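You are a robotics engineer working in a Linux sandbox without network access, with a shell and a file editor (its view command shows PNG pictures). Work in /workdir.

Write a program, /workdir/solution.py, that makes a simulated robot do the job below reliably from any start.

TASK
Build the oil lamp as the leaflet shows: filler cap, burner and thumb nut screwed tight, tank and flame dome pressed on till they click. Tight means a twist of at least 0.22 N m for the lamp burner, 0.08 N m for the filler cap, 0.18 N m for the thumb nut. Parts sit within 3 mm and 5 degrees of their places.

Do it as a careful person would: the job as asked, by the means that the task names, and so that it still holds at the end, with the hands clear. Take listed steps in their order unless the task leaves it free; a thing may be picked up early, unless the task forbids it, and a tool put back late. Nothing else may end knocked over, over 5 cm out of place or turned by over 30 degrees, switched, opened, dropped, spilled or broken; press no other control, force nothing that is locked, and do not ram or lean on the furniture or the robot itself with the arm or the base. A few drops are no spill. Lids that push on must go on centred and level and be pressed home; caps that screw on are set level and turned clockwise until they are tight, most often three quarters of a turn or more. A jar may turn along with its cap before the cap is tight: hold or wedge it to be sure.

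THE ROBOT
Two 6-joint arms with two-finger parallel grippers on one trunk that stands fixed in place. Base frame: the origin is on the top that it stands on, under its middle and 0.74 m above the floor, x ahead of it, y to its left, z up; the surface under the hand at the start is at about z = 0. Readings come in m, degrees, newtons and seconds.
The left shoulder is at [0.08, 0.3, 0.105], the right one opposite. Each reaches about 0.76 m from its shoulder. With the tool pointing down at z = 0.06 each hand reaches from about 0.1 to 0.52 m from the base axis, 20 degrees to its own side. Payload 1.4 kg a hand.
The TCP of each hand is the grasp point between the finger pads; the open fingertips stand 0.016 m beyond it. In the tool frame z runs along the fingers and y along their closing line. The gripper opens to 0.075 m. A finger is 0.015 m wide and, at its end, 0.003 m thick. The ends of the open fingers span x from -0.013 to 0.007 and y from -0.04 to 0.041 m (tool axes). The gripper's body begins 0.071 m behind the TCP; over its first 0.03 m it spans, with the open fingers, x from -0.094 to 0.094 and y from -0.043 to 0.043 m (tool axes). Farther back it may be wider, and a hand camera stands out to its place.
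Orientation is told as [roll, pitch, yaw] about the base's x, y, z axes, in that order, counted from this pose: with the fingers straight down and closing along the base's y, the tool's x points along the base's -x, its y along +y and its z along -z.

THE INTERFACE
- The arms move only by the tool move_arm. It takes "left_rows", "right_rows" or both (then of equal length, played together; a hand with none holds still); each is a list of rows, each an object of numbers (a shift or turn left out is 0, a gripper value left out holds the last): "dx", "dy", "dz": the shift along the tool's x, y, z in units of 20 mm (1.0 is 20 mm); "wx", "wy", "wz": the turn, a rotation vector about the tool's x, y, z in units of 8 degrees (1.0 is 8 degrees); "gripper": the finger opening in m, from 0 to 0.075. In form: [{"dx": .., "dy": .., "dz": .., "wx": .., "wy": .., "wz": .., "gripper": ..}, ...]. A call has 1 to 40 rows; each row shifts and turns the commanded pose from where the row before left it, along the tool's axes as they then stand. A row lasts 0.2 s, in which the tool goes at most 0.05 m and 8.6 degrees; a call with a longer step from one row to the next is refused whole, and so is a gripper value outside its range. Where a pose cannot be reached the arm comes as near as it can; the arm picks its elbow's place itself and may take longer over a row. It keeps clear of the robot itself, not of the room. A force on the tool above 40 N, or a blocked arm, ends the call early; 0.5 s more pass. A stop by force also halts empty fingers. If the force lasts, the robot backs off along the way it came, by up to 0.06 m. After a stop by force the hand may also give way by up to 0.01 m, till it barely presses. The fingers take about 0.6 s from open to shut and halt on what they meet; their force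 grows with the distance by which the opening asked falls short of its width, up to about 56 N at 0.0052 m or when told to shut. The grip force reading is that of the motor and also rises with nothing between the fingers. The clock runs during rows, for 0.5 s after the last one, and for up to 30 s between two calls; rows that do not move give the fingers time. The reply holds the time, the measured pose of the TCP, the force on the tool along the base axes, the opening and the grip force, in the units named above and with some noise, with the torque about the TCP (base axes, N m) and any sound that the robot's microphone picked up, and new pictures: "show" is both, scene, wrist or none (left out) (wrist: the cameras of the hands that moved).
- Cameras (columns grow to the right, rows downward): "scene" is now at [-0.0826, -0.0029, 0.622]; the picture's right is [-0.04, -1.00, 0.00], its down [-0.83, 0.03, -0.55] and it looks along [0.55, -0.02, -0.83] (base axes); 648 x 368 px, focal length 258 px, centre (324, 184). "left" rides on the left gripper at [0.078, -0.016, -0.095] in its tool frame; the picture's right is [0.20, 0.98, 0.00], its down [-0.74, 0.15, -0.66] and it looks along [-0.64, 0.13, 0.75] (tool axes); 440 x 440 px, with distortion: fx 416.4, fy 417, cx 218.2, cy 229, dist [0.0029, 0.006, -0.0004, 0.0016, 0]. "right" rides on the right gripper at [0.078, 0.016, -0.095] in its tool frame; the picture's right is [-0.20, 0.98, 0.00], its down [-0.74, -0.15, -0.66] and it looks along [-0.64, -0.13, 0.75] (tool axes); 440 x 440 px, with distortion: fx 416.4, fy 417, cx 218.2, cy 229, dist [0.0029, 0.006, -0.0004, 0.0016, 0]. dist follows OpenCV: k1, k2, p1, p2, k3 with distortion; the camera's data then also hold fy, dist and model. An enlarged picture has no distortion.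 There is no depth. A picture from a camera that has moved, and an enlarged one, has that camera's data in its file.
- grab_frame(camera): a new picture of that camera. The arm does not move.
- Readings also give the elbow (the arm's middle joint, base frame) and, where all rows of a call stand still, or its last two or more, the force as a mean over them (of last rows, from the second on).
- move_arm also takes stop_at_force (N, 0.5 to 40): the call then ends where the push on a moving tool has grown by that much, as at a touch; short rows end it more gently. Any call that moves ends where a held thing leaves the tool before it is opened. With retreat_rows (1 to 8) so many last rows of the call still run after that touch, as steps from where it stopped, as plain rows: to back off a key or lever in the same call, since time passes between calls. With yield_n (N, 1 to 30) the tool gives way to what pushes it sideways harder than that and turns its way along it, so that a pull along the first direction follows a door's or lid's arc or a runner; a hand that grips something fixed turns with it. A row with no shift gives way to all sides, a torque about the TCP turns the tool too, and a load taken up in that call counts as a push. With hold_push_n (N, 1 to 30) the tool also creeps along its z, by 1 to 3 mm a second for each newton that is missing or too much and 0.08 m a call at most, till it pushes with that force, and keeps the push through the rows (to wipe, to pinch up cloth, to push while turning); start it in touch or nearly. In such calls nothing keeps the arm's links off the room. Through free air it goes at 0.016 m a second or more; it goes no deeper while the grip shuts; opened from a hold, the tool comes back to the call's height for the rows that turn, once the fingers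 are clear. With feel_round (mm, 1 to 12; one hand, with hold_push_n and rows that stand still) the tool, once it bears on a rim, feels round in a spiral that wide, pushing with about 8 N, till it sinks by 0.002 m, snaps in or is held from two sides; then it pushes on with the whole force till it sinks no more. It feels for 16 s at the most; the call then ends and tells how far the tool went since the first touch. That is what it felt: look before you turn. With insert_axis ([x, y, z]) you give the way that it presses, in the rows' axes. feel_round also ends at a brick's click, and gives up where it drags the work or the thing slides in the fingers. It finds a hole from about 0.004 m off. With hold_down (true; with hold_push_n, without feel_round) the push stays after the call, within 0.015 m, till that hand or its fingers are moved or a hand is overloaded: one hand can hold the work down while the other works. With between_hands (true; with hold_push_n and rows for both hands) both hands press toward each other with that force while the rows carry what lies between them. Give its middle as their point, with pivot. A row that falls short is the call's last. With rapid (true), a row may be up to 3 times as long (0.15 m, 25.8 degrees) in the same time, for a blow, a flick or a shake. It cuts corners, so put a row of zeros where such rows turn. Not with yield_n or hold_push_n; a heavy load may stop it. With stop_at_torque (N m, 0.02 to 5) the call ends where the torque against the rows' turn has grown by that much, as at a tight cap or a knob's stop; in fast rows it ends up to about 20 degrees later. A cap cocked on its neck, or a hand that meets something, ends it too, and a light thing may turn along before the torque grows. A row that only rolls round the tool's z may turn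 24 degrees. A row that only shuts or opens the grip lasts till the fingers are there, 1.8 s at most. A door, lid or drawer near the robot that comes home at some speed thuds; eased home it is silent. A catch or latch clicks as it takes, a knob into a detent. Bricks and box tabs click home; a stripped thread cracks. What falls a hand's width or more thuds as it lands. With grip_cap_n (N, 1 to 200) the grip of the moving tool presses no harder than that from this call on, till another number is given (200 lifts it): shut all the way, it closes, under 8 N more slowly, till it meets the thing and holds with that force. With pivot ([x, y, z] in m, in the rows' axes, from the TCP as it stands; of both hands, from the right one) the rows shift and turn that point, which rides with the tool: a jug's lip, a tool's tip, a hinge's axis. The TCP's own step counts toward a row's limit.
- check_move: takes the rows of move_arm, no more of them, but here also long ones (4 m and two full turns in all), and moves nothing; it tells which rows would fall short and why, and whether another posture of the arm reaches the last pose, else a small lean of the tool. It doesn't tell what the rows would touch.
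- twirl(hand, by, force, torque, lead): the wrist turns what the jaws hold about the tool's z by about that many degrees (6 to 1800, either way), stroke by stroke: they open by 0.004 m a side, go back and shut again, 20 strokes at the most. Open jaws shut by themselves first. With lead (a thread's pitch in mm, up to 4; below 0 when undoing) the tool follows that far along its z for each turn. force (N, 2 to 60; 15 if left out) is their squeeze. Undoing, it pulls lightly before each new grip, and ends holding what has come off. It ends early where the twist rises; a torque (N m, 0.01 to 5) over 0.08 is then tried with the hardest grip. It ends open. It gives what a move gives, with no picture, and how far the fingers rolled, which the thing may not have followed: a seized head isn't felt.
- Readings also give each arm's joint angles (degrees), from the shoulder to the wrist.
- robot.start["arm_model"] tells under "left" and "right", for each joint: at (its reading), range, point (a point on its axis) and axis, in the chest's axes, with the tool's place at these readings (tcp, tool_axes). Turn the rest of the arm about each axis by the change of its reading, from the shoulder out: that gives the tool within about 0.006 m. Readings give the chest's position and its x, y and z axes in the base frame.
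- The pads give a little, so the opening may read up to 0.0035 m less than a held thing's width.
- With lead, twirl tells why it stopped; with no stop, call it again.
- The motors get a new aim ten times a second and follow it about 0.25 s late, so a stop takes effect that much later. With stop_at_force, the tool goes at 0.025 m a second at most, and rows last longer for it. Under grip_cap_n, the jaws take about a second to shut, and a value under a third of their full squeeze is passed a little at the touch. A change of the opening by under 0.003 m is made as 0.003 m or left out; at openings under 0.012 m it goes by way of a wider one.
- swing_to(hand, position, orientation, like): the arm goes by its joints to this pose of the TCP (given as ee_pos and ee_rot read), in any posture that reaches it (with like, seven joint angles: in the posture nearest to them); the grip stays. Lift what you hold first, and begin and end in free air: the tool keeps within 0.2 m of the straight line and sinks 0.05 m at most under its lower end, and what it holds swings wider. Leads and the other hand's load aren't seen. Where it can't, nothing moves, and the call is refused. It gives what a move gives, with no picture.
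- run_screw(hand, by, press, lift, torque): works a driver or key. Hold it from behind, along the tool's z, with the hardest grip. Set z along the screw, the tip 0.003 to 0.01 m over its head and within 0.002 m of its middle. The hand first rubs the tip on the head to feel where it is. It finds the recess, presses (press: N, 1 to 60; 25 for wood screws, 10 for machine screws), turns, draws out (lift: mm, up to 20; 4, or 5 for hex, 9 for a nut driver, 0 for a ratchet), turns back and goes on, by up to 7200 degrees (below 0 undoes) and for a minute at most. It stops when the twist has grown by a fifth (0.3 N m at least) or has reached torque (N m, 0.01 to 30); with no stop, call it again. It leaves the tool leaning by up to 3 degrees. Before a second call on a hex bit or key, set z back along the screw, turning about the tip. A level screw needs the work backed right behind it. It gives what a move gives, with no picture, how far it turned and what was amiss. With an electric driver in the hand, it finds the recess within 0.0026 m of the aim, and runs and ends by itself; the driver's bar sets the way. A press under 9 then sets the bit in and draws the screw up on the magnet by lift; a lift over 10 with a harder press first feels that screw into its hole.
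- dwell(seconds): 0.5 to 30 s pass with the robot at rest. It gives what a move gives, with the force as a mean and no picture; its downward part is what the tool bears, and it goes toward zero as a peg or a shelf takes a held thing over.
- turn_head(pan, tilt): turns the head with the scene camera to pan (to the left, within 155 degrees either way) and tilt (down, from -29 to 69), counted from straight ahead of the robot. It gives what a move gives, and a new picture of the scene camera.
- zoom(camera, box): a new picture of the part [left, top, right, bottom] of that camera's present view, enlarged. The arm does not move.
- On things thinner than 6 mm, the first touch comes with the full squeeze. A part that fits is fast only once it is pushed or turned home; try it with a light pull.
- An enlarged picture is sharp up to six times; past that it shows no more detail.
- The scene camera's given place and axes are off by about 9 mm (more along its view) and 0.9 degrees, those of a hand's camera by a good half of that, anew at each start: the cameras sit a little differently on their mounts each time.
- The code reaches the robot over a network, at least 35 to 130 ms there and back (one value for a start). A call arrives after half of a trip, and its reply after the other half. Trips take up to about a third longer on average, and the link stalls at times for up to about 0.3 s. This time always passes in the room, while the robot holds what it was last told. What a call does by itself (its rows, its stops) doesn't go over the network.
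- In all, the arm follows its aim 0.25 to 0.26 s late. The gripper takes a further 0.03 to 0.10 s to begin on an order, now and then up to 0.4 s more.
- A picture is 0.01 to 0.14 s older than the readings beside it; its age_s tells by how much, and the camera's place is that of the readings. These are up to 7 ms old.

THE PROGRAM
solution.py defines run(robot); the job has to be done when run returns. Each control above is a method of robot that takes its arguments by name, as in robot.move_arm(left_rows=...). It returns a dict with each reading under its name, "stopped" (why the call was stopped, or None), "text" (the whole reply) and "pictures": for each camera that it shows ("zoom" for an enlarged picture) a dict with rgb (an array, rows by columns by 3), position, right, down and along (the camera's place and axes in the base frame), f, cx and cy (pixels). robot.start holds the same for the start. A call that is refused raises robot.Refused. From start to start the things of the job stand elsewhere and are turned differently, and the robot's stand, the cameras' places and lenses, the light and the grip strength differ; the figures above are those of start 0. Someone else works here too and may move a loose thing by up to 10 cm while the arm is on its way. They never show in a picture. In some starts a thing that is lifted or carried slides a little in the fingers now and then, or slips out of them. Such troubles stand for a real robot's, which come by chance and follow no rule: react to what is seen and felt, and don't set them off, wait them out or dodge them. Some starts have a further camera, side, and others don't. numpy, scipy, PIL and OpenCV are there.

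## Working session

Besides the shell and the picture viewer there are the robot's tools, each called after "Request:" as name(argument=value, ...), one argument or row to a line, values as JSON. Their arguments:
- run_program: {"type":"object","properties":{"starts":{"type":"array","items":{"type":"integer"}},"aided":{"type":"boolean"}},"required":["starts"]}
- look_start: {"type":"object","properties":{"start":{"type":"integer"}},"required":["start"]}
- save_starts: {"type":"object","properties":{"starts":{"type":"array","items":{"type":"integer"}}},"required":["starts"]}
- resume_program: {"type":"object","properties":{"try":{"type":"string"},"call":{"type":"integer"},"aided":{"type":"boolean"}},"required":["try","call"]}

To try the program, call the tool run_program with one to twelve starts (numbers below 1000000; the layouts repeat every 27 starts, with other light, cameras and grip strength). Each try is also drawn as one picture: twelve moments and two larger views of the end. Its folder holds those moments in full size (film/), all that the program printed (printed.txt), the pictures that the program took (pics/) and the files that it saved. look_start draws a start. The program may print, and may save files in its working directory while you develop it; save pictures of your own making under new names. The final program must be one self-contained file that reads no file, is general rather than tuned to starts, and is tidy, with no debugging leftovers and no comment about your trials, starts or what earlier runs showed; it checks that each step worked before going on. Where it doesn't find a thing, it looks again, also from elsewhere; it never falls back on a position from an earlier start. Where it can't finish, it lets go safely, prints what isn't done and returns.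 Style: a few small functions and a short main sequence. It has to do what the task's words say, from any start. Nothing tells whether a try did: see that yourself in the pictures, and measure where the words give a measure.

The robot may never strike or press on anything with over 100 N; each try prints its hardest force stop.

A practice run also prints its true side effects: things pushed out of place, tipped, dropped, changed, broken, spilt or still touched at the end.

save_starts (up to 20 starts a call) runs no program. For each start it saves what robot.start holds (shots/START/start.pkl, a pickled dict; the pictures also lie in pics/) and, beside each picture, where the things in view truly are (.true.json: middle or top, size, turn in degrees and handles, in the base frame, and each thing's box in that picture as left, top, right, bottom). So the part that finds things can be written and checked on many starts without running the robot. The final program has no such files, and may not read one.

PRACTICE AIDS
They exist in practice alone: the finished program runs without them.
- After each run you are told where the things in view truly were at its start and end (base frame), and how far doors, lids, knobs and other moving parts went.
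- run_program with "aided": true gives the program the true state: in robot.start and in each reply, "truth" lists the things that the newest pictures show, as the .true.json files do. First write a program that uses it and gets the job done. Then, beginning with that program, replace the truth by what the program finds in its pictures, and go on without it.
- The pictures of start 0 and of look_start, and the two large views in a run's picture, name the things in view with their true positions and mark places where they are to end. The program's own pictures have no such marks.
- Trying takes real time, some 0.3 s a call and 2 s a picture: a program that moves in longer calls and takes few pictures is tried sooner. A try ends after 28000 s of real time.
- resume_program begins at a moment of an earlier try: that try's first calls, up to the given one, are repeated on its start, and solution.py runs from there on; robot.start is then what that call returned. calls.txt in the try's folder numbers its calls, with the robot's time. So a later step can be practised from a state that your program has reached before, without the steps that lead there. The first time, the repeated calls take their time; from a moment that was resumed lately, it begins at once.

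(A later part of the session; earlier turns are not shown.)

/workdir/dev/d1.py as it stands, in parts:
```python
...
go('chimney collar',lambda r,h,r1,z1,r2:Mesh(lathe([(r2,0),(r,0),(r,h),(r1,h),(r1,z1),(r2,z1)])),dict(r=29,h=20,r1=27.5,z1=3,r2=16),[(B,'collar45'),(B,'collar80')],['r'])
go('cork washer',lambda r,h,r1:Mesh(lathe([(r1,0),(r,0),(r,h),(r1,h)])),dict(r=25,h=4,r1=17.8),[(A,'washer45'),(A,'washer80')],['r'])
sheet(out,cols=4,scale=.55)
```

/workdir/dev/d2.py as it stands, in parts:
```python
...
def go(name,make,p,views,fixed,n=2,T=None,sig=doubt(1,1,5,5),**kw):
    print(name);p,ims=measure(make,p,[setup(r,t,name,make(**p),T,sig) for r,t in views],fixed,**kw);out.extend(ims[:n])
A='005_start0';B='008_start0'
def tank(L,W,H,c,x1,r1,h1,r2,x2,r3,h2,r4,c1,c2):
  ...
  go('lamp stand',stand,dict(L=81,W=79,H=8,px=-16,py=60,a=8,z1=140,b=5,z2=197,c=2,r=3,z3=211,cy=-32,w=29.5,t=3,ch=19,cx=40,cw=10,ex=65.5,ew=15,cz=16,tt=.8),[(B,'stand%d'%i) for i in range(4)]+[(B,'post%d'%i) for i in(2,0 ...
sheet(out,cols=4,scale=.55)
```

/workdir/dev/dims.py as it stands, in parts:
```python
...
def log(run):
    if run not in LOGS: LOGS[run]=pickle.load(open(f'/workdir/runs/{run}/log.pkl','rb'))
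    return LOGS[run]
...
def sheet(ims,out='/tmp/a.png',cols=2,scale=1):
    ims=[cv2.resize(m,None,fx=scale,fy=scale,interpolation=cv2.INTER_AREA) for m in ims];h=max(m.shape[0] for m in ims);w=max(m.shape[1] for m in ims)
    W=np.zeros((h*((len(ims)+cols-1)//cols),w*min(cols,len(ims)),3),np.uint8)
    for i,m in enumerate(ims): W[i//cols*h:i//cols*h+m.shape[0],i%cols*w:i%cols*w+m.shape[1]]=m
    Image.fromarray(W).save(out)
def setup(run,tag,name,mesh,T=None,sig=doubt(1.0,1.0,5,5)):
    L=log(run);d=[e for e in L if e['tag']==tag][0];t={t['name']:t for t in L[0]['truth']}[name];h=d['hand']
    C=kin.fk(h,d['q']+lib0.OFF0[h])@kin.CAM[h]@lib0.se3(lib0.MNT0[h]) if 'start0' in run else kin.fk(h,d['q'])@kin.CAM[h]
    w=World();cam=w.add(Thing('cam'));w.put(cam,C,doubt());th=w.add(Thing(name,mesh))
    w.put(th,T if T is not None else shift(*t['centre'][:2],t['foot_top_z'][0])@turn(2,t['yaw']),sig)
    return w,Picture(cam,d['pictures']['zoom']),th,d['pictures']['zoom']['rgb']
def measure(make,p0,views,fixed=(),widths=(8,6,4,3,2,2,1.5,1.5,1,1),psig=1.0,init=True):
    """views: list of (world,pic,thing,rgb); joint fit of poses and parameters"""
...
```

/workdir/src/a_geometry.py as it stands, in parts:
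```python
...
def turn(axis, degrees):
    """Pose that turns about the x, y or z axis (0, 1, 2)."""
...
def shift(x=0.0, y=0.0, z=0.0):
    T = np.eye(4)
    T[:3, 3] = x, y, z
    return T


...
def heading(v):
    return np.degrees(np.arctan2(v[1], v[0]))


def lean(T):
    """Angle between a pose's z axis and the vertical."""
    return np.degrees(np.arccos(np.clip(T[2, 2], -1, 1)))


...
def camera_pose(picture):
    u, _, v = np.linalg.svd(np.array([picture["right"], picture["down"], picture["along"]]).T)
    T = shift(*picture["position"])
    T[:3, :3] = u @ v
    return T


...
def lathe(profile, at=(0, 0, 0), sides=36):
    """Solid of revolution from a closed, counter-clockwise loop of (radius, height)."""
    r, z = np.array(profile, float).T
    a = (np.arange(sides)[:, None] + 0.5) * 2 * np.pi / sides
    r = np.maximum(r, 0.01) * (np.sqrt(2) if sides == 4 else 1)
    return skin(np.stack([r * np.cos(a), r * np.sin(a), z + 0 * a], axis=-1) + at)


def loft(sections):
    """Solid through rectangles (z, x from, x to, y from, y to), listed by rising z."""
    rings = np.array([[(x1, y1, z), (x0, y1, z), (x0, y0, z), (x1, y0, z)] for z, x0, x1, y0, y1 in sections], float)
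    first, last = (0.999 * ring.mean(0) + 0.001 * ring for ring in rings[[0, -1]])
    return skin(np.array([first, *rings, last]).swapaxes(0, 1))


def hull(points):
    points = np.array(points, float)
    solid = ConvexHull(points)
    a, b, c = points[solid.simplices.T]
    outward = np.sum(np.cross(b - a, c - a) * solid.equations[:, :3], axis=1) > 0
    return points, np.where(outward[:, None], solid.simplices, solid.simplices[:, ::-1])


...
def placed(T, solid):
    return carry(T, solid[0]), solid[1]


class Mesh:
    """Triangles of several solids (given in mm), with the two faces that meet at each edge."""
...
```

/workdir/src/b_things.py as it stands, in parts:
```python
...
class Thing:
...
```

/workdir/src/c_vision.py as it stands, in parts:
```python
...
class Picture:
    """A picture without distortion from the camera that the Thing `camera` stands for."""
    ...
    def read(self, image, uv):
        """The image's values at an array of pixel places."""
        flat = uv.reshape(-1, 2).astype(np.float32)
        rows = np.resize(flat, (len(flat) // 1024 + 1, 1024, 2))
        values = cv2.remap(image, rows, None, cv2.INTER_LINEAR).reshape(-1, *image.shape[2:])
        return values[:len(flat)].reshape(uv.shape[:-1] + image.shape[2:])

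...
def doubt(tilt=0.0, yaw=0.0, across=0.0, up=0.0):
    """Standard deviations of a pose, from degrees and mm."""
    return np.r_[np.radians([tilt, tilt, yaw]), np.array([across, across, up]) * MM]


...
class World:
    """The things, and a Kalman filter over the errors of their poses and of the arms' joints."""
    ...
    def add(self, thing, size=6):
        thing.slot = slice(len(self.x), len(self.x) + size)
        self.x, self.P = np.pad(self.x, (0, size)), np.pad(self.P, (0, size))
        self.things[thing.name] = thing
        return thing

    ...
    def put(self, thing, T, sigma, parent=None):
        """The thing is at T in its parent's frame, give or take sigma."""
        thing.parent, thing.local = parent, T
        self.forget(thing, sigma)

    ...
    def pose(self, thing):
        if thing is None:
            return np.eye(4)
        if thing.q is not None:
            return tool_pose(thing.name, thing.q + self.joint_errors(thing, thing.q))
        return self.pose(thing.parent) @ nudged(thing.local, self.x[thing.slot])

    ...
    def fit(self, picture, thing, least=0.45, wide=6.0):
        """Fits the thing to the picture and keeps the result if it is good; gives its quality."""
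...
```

View /tmp/a.png

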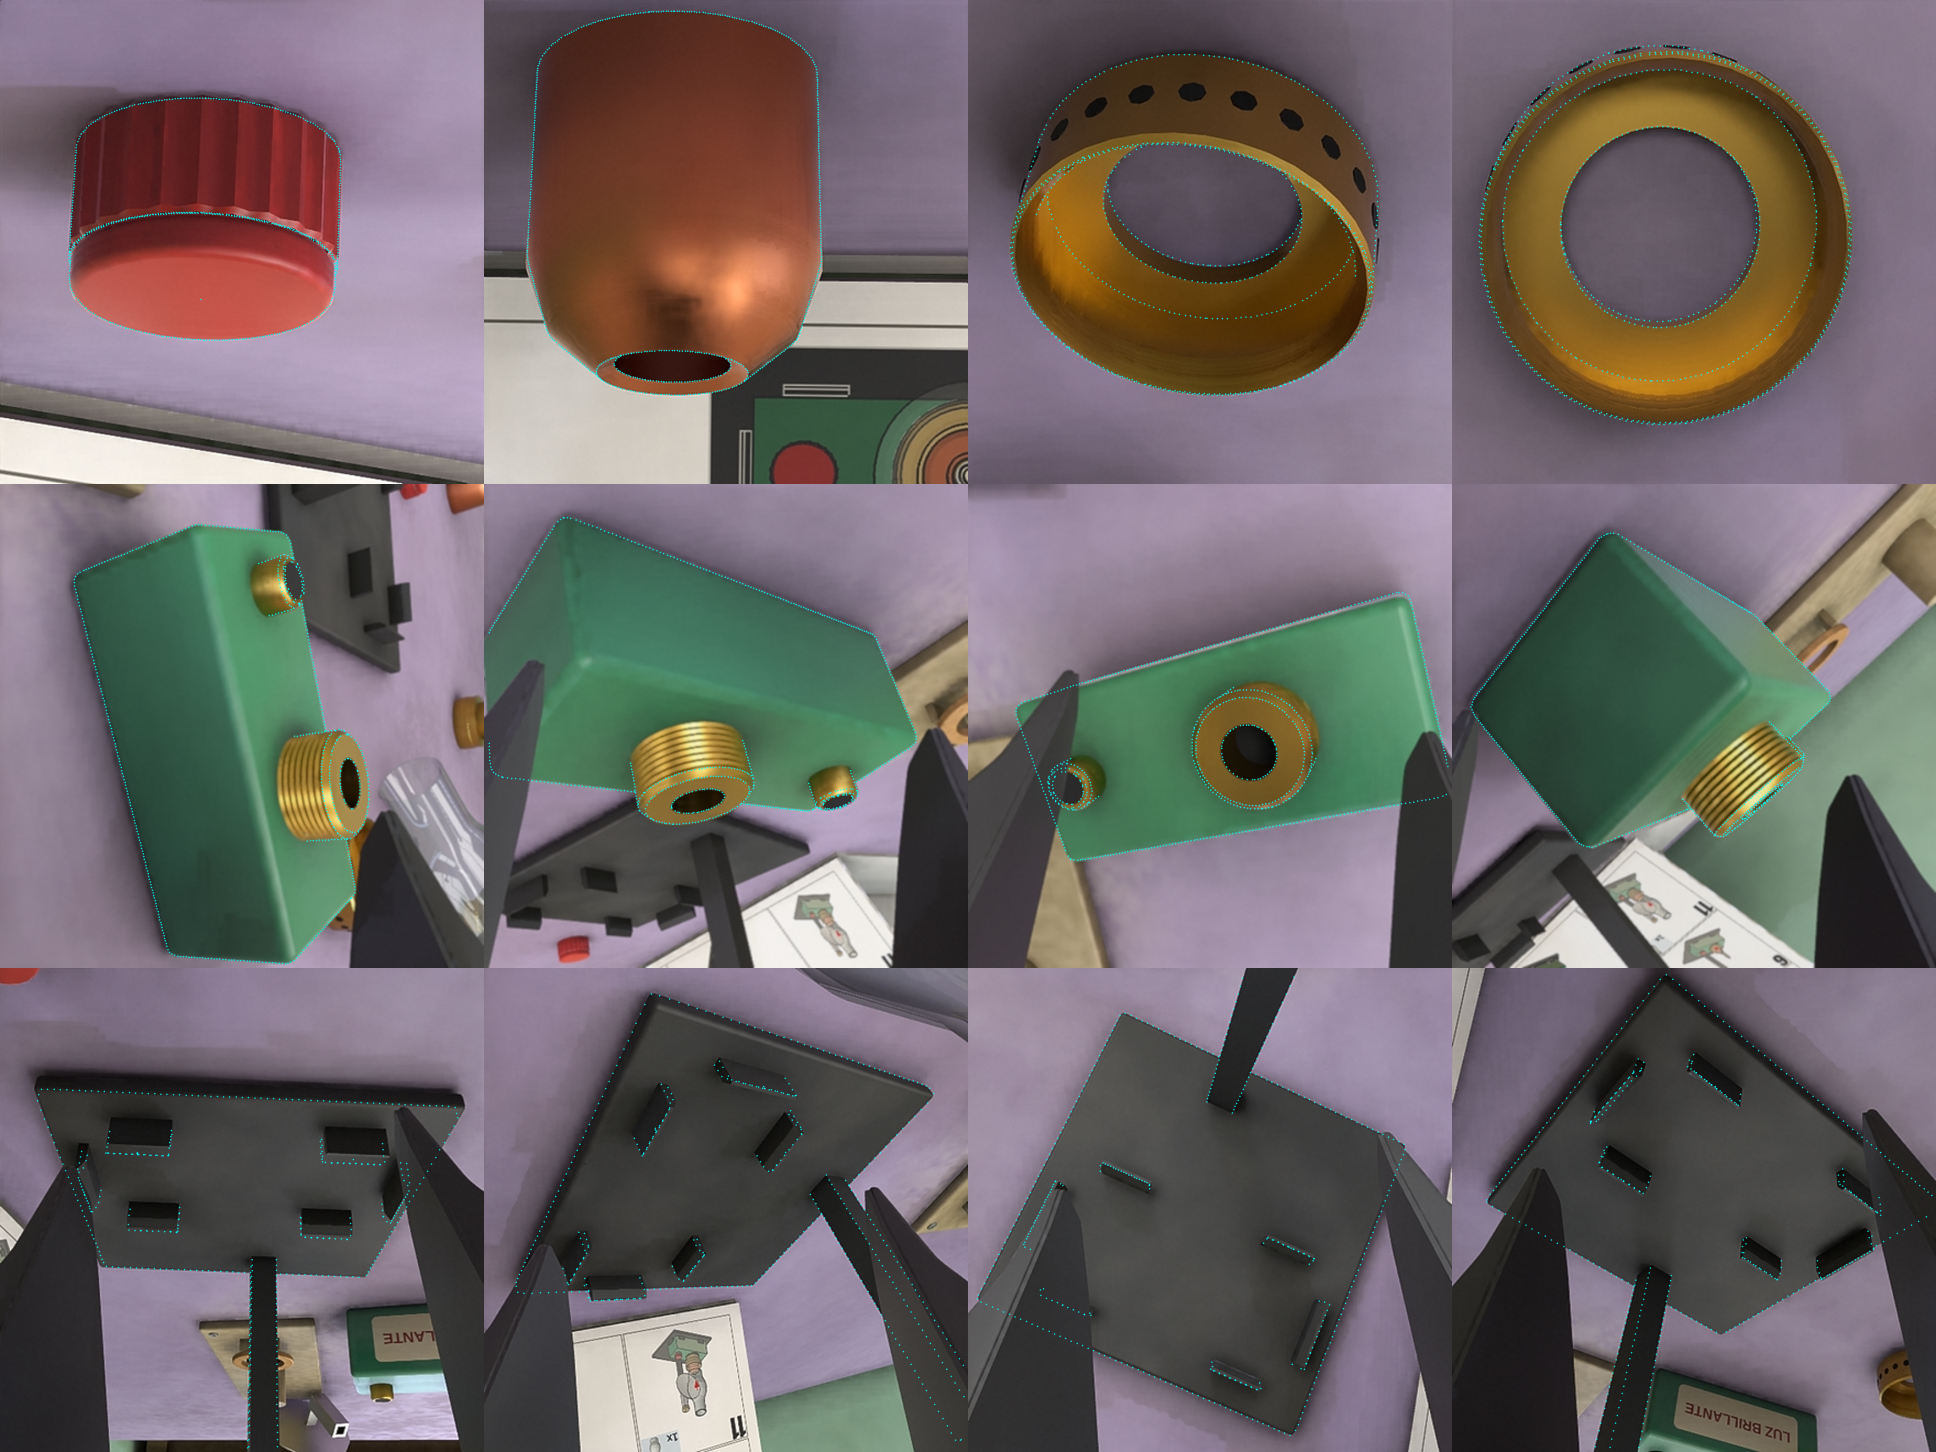

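```bash
cd /workdir/dev; python3 - <<'E'
s=open('d2.py').read()
s=s.replace("sheet(out,cols=4,scale=.55)",'''
def glass(r0,z1,r2,z2,r3,z3,r4,z4,r5,z5,r6,z6,h):
    o=[(r0,0),(r0,z1),(r2,z2),(r3,z3),(r4,z4),(r5,z5),(r6,z6),(r6,h)]
    return Mesh(lathe([(0,0)]+o+[(0,h)]))
def refl(a,b,h,w,z0,z1,R,yr,yc,zc):
    dish=placed(shift(0,0,zc)@turn(0,90),lathe([(0,yc),(R*.5,yc+.25*(yr-yc)),(R,yr),(R,yr+1),(R*.5,yc+1+.25*(yr-yc)),(0,yc+1)],sides=24))
    return Mesh(lathe([(b,0),(a,0),(a,h),(b,h)],sides=4),box((-w,w),(-yc,-a+.5),(z0,z1)),dish)
if sys.argv[1]=='2':
  go('chimney collar',lambda r,h,r1,z1,r2,r3,z3:Mesh(lathe([(r2,0),(r,0),(r,h),(r3,h),(r1,z3),(r1,z1),(r2,z1)])),dict(r=29,h=20,r1=26.25,z1=4,r2=16.7,r3=27.7,z3=16),[(B,'collar45'),(B,'collar80')],['r','z3'],n=1,psig=.3,widths=(3,2,2,1,1,1))
  go('lamp stand',stand,dict(L=81,W=79,H=10,px=-16,py=61,a=7,z1=150,b=4,z2=199,c=2,r=3,z3=211,cy=-32,w=29.5,t=3,ch=22,cx=42,cw=12,ex=65.5,ew=16,cz=18,tt=.5),[(B,'stand%d'%i) for i in range(4)]+[(B,'post%d'%i) for i in(2,0,1)],['L','z3'],n=6,psig=1,widths=(4,3,3,2,2,1.5,1,1))
  go('lamp wick',lambda r,c,h:Mesh(lathe([(0,30),(r,30),(r,h-c),(r-c*.5,h),(0,h)],sides=16)),dict(r=4.5,c=3,h=104),[(A,'wick22'),(A,'wick45')],['h'],n=1,sig=doubt(1,1,4,2))
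  go('glass chimney',glass,dict(r0=25.5,z1=20,r2=33,z2=38,r3=36,z3=55,r4=33,z4=75,r5=24,z5=100,r6=20,z6=120,h=160),[(B,'glass30'),(B,'glass15'),(B,'glass45')],['r3','h'],n=2,psig=3)
sheet(out,cols=5 if sys.argv[1]=='2' else 4,scale=.45)''')
open('d2.py','w').write(s)
E
time python3 d2.py 2
```

```text
chimney collar
q 0.47 q 0.65 
 Q [0.57 0.71]
 h=19.06(0.08), r1=26.18(0.03), z1=3.86(0.08), r2=16.60(0.03), r3=28.08(0.03)
lamp stand
q 0.53 q 0.47 q 0.59 q 0.50 q 0.82 q 0.84 q 0.82 
 Q [0.58 0.54 0.69 0.64 0.86 0.86 0.81]
 W=78.79(0.13), H=10.13(0.32), px=-16.26(0.10), py=61.21(0.27), a=6.99(0.04), z1=150.87(0.39), b=3.96(0.05), z2=199.29(0.21), c=1.72(0.19), r=2.92(0.07), cy=-32.07(0.17), w=30.07(0.20), t=3.01(0.20), ch=23.53(0.20), cx=42.01(0.10), cw=12.13(0.09), ex=66.46(0.20), ew=16.74(0.22), cz=17.74(0.72), tt=0.02(0.09)
lamp wick
q 0.80 q 0.83 
 Q [0.84 0.83]
 r=4.59(0.03), c=3.23(0.16)
glass chimney
q 0.46 q 0.38 q 0.46 
 Q [0.55 0.54 0.61]
 r0=25.39(0.08), z1=25.51(0.45), r2=33.25(0.22), z2=43.50(0.67), z3=60.59(0.51), r4=32.61(0.30), z4=78.32(0.94), r5=22.53(0.29), z5=104.80(0.94), r6=19.91(0.06), z6=119.45(0.85)
real	0m2.831s
user	0m3.940s
sys	0m0.100s
```

View /tmp/a.png

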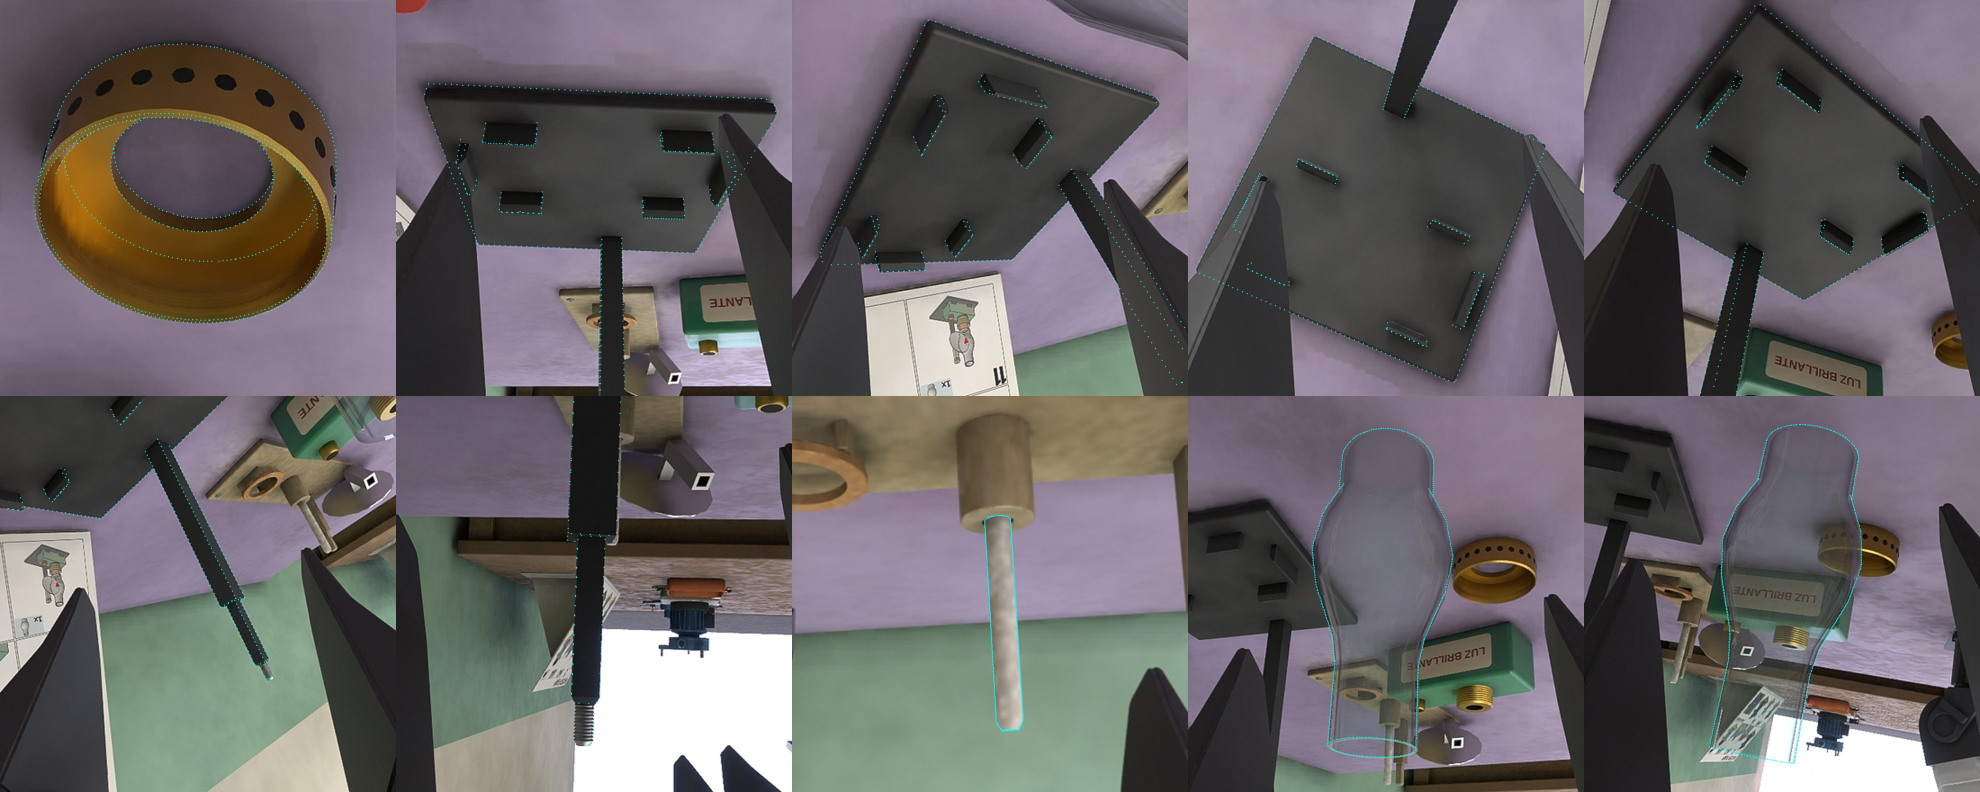

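```bash
cd /workdir/dev; cat > d3.py <<'E'
from dims import *
out=[]
def refl(a,b,h,zb,w,z0,z1,R,yr,yc,zc):
    dish=placed(shift(0,0,zc)@turn(0,90),lathe([(0,yc),(R*.5,yc+.25*(yr-yc)),(R,yr),(R,yr+1),(R*.5,yc+1+.25*(yr-yc)),(0,yc+1)],sides=24))
    return Mesh(lathe([(b,zb),(a,zb),(a,h),(b,h)],sides=4),box((-w,w),(-yc-.3,-a+.5),(z0,z1)),dish)
p=dict(a=7.5,b=4.5,h=50,zb=0,w=6,z0=0,z1=4,R=50,yr=37,yc=30,zc=-6)
m=refl(**p);views=[]
for tag in['refl25_90','refl25_135','refl50_120','refl85_180','refl25_180','refl25_225','refl25_270','refl50_60','refl50_180','refl50_240']:
    best=None
    for yaw in(-39,141):
        T=shift(.245,.267,.016)@turn(2,yaw)@turn(0,-52)@shift(*-m.centre)
        v=setup('005_start13',tag,'tin reflector',m,T,doubt(2,3,10,10));P=v[0].P.copy();q=v[0].fit(v[1],v[2],least=0,wide=12);v[0].P=P
        if best is None or q>best[0]: best=(q,yaw,v)
    print(tag,best[:2])
    if best[0]>.3: views.append(best[2])
p,ims=measure(refl,p,views,['R','zb'],psig=3,init=False,widths=(10,8,8,6,6,4,3,2,2,1.5,1,1))
for v in views: T=v[0].pose(v[2]);print(T[:3,3]*1e3,lean(T),heading(T[:3,0]))
sheet(ims[:8],cols=4,scale=.5)
E
time python3 d3.py
```

```text
refl25_90 (np.float64(0.5500943668873193), -39)
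refl25_135 (np.float64(0.567528150556124), -39)
refl50_120 (np.float64(0.19523082066858066), 141)
refl85_180 (np.float64(0.6223773803260726), -39)
refl25_180 (np.float64(0.5724726880019148), -39)
refl25_225 (np.float64(0.5789107477976551), -39)
refl25_270 (np.float64(0.5791527663150471), -39)
refl50_60 (0.0, -39)
refl50_180 (0.0, -39)
refl50_240 (np.float64(0.5195643997245897), -39)

 Q [0.58 0.62 0.59 0.63 0.62 0.63 0.55]
 a=7.76(0.03), b=4.24(0.07), h=48.07(0.16), w=6.00(0.08), z0=0.09(0.13), z1=3.40(0.11), yr=36.43(0.10), yc=29.32(0.11), zc=-6.87(0.15)
[247.14 263.73  12.89] 54.01804231826779 -42.45713779579331
[248.53 262.04   2.77] 53.80360511048391 -40.88787113780979
[246.33 278.38  12.8 ] 53.13617236435074 -42.397181686405034
[248.72 262.26   2.91] 53.728704415651414 -40.81187424905124
[248.8  262.13   3.11] 53.76315583264917 -40.830614894115264
[248.89 262.06   3.04] 53.753614735635246 -40.80739499700386
[250.07 276.48  12.89] 53.10394976556548 -41.377361186070075
real	0m2.801s
user	0m3.435s
sys	0m0.148s
```

View /tmp/a.png

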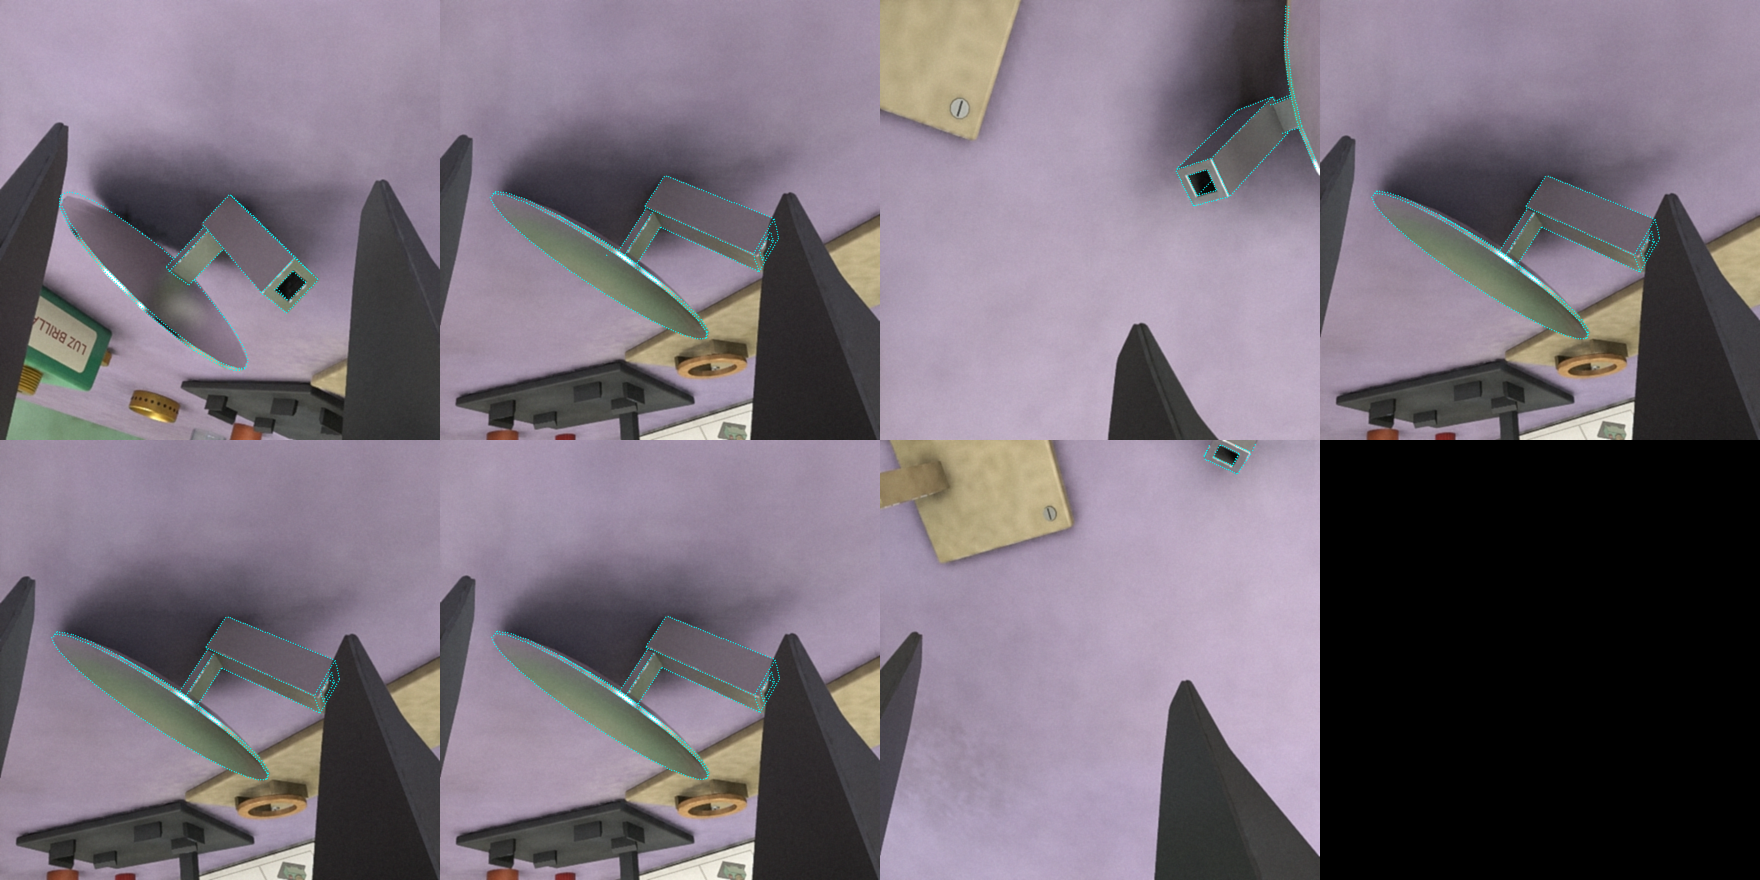

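```bash
cd /workdir/dev; cat > d4.py <<'E'
from dims import *
out=[]
def hsetup(run,tag,name,mesh,Tf,sig=doubt(.7,1,10,8)):
    L=log(run);d=[e for e in L if e['tag']==tag][0];t={t['name']:t for e in L[:2] for t in e['truth']}[name];p=list(d['pictures'].values())[0]
    w=World();cam=w.add(Thing('cam'));w.put(cam,camera_pose(p),doubt());th=w.add(Thing(name,mesh));w.put(th,Tf(t),sig)
    return w,Picture(cam,p),th,p['rgb']
flat=lambda t:shift(*t['centre'][:2])@turn(2,t['yaw'])
def rack(x0,x1,W,H,r,zs,xp,a,z1,b,z2,xa,xb,t,l,zr):
    return Mesh(box((x0,x1),(-W,W),(0,H),1.5),lathe([(5.5,5),(r,5),(r,zs),(5.5,zs)],sides=20),lathe([(0,5),(a,5),(a,z1),(b,z1),(b,z2),(0,z2)],(xp,0,0),4),*[box((x-t,x+t),(-l,l),(5,zr)) for x in(xa,xb)])
p=dict(x0=-115,x1=115,W=43,H=8,r=13,zs=40,xp=-75,a=7,z1=70,b=3.8,z2=100,xa=53,xb=87,t=2,l=22,zr=18);m=rack(**p)
V=[hsetup('013_start%d'%s,z,'lamp wick',m,flat) for s,z in((7,'z3'),(12,'z4'),(2,'z1'),(9,'z3'),(10,'z3'))]
V+=[setup('005_start0',t,'lamp wick',m,shift(.405,.295)@turn(2,-90),doubt(.5,.5,3,3)) for t in('wick22','wick45','washer45','refl22')]+[setup('005_start13','refl50_120','lamp wick',m,shift(.405,.195)@turn(2,-90),doubt(2,2,8,8))]
p,ims=measure(rack,p,V,['H'],psig=5,widths=(10,10,8,8,6,6,4,3,2,2,1.5,1,1));out+=[ims[i] for i in(0,2,5,7,8,9)]
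def leaf(W,y0,y1,h,z0): return Mesh(hull([(x,y+dy,z) for x in(-W,W) for y,z in((y0,z0),(y1,h)) for dy in(0,1)]))
p=dict(W=210,y0=-96,y1=52,h=263,z0=2);m=leaf(**p)
V=[hsetup('013_start%d'%s,'all','leaflet',m,flat) for s in(2,3,10,7,6)]
p,ims=measure(leaf,p,V,['W'],psig=5);out+=ims[:2]
sheet(out,cols=3,scale=.5)
E
time python3 d4.py
```

```text
q 0.41 q 0.43 q 0.34 q 0.42 q 0.52 q 0.45 q 0.34 q 0.36 q 0.48 q 0.23 
 Q [0.5  0.53 0.51 0.48 0.61 0.56 0.37 0.4  0.6  0.33]
 x0=-121.53(0.50), x1=112.54(0.45), W=42.58(0.18), r=13.07(0.08), zs=38.45(0.20), xp=-70.45(0.29), a=6.36(0.06), z1=71.33(0.41), b=3.53(0.07), z2=102.55(0.66), xa=47.86(0.23), xb=86.92(0.39), t=0.04(0.07), l=16.98(0.30), zr=18.47(0.23)
q 0.91 q 0.96 q 0.94 q 0.94 q 0.96 
 Q [0.93 0.96 0.94 0.96 0.96]
 y0=-94.30(2.85), y1=55.64(2.98), h=261.88(2.56), z0=1.52(2.61)
real	0m3.402s
user	0m4.642s
sys	0m0.247s
```

View /tmp/a.png

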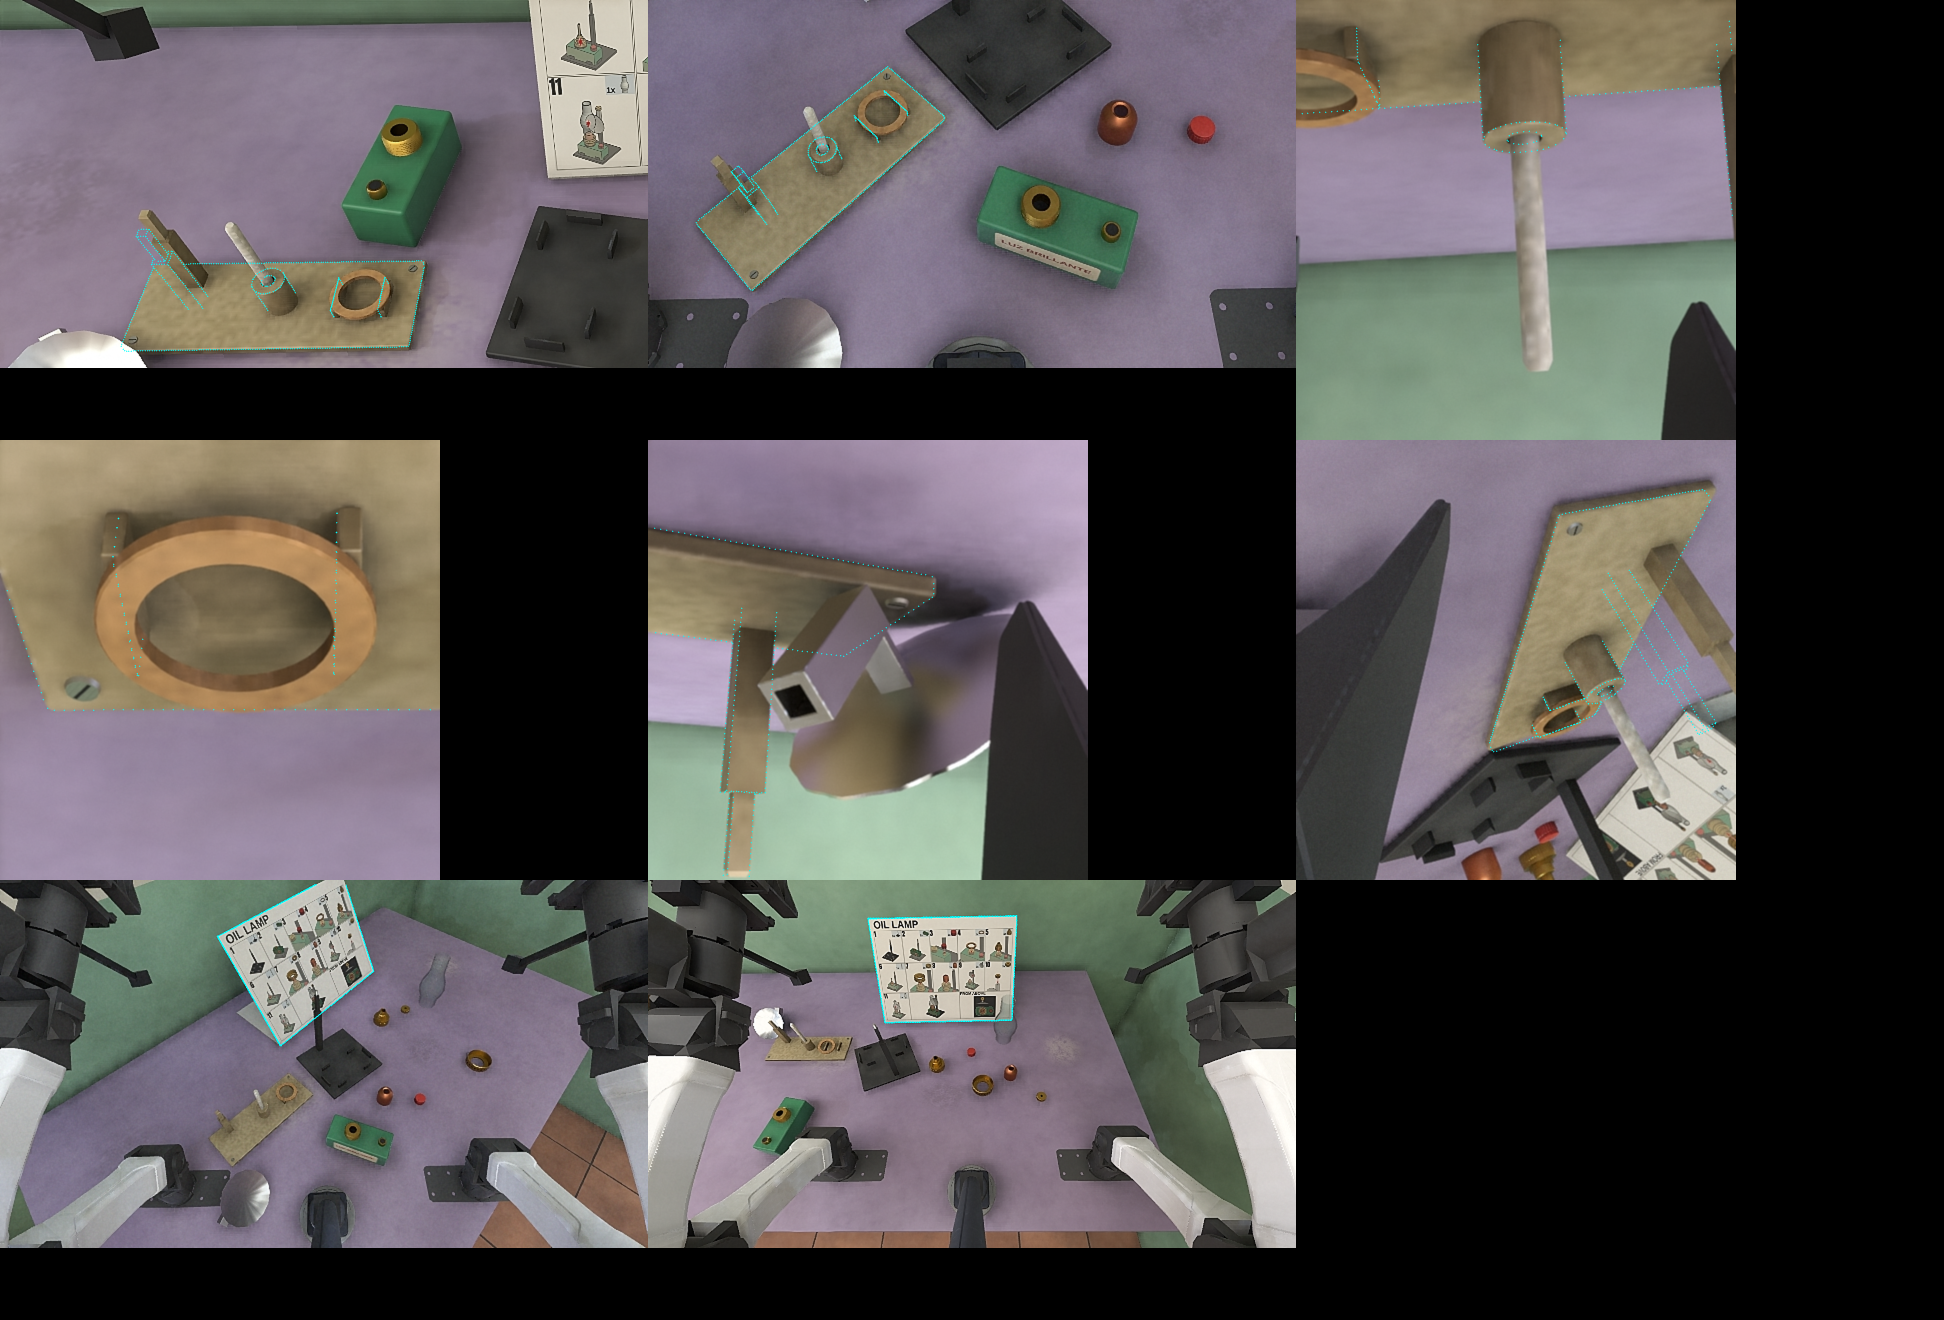

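```bash
cd /workdir/dev; python3 - <<'E'
s=open('d4.py').read()
s=s.replace("xa,xb,t,l,zr):","xa,xb,t,l,zr,yp):").replace("(xp,0,0),4)","(xp,yp,0),4)").replace("p=dict(x0=-115,x1=115,W=43,H=8,r=13,zs=40,xp=-75,a=7,z1=70,b=3.8,z2=100,xa=53,xb=87,t=2,l=22,zr=18)","p=dict(x0=-121,x1=112,W=42.5,H=8,r=13,zs=38,xp=-78,a=7,z1=72,b=4,z2=102,xa=50,xb=90,t=2,l=18,zr=18,yp=28)").replace("['H'],psig=5,widths=(10,10,8,8,","['H','t','xa','xb'],psig=3,widths=(8,8,")
s=s[:s.index('def leaf')]+'''
D=pickle.load(open('cal5.pkl','rb'))
ZS=[-62,-44,-25,-6,10,16]
def fing(gap,**p):
    sec=[(p['z%d'%i],p['b%d'%i],p['f%d'%i],gap/2+p['i%d'%i],gap/2+p['o%d'%i]) for i in range(5)]
    one=loft(sec);two=loft([(z,b,f,-o,-i) for z,b,f,i,o in sec]);return Mesh(one,two)
p={}
for i,(z,b,f,ii,o) in enumerate([(-62,-70,6,2,24),(-48,-60,6,1.5,22),(-8,-27,5,.3,6),(10,-13,4,0,3.5),(16,-8,3,0,2.5)]): p.update({'z%d'%i:z,'b%d'%i:b,'f%d'%i:f,'i%d'%i:ii,'o%d'%i:o})
V=[]
for run in D:
    for h in SIDE:
        mount=[r['mount'] for r in D[run] if r['hand']==h and 'mount' in r][0]
        for e in log(run):
            if e['tag'] in('fing75','fing50','fing25'):
                q=e['pictures'][h];K=np.array([[q['f'],0,q['cx']],[0,q['fy'],q['cy']],[0,0,1]]);K2=K.copy();K2[1,1]=q['f']
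                rgb=cv2.undistort(np.asarray(q['rgb']).astype(np.uint8),K,np.array(q['dist']),None,K2)
                w=World();cam=w.add(Thing('cam'));w.put(cam,kin.CAM[h]@lib0.se3(mount),doubt());gap=e[h+'_finger_gap']*1e3
                th=w.add(Thing('f',fing(gap,**p)));th.make=lambda gap=gap,**p:fing(gap,**p);w.put(th,np.eye(4),doubt(.1,.1,.3,.3))
                V.append((w,Picture(cam,dict(q,rgb=rgb)),th,rgb))
p,ims=measure(lambda **p:fing(50,**p),p,V,['z0','z4'],psig=2,init=False,widths=(10,10,8,8,6,6,4,4,3,2,2,1.5,1,1))
print(np.array([v[0].x[-6:] for v in V[::3]])*[57,57,57,1e3,1e3,1e3])
out=[out[0],out[5]]+ims[1:12:3]
sheet(out,cols=3,scale=.5)
'''
open('d4.py','w').write(s)
E
time python3 d4.py
```

```text
q 0.43 q 0.43 q 0.55 q 0.58 q 0.62 q 0.44 q 0.40 q 0.38 q 0.66 q 0.37 
 Q [0.67 0.59 0.63 0.48 0.67 0.59 0.47 0.38 0.68 0.54]
 x0=-124.23(0.30), x1=113.97(0.17), W=43.19(0.10), r=13.08(0.06), zs=38.86(0.16), xp=-80.06(0.21), a=6.86(0.04), z1=69.29(0.25), b=3.89(0.05), z2=98.04(0.51), l=16.62(0.21), zr=18.57(0.18), yp=24.71(0.16)

 Q [0.83 0.83 0.85 0.81 0.83 0.79 0.87 0.87 0.82 0.64 0.71 0.71 0.74 0.75 0.71 0.7  0.74 0.62 0.8  0.76 0.62 0.82 0.81 0.76]
 b0=-70.00(2.00), f0=5.88(0.16), i0=1.80(0.06), o0=24.91(0.09), z1=-54.29(0.18), b1=-66.60(0.40), f1=6.44(0.14), i1=3.33(0.04), o1=24.93(0.09), z2=-12.15(0.25), b2=-29.15(0.28), f2=6.38(0.11), i2=0.75(0.04), o2=7.39(0.09), z3=6.13(0.69), b3=-13.07(0.65), f3=6.23(0.14), i3=-0.10(0.05), o3=4.24(0.13), b4=-4.90(0.39), f4=5.48(0.10), i4=0.23(0.04), o4=2.88(0.10)
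[[-0.01 -0.    0.09  0.55  0.29 -0.42]
 [ 0.06  0.02 -0.02 -0.2  -0.63  0.31]
 [ 0.02  0.02 -0.01 -0.08  0.2  -0.26]
 [ 0.01  0.07  0.13 -0.79 -0.7   1.42]
 [ 0.04 -0.01 -0.08 -0.17  0.08 -1.02]
 [ 0.07  0.02  0.07 -0.05 -0.55  0.48]
 [ 0.05  0.02  0.04 -0.03  0.31 -0.23]
 [-0.   -0.01  0.1   0.23 -0.15  0.16]]
real	0m6.039s
user	0m9.455s
sys	0m0.571s
```

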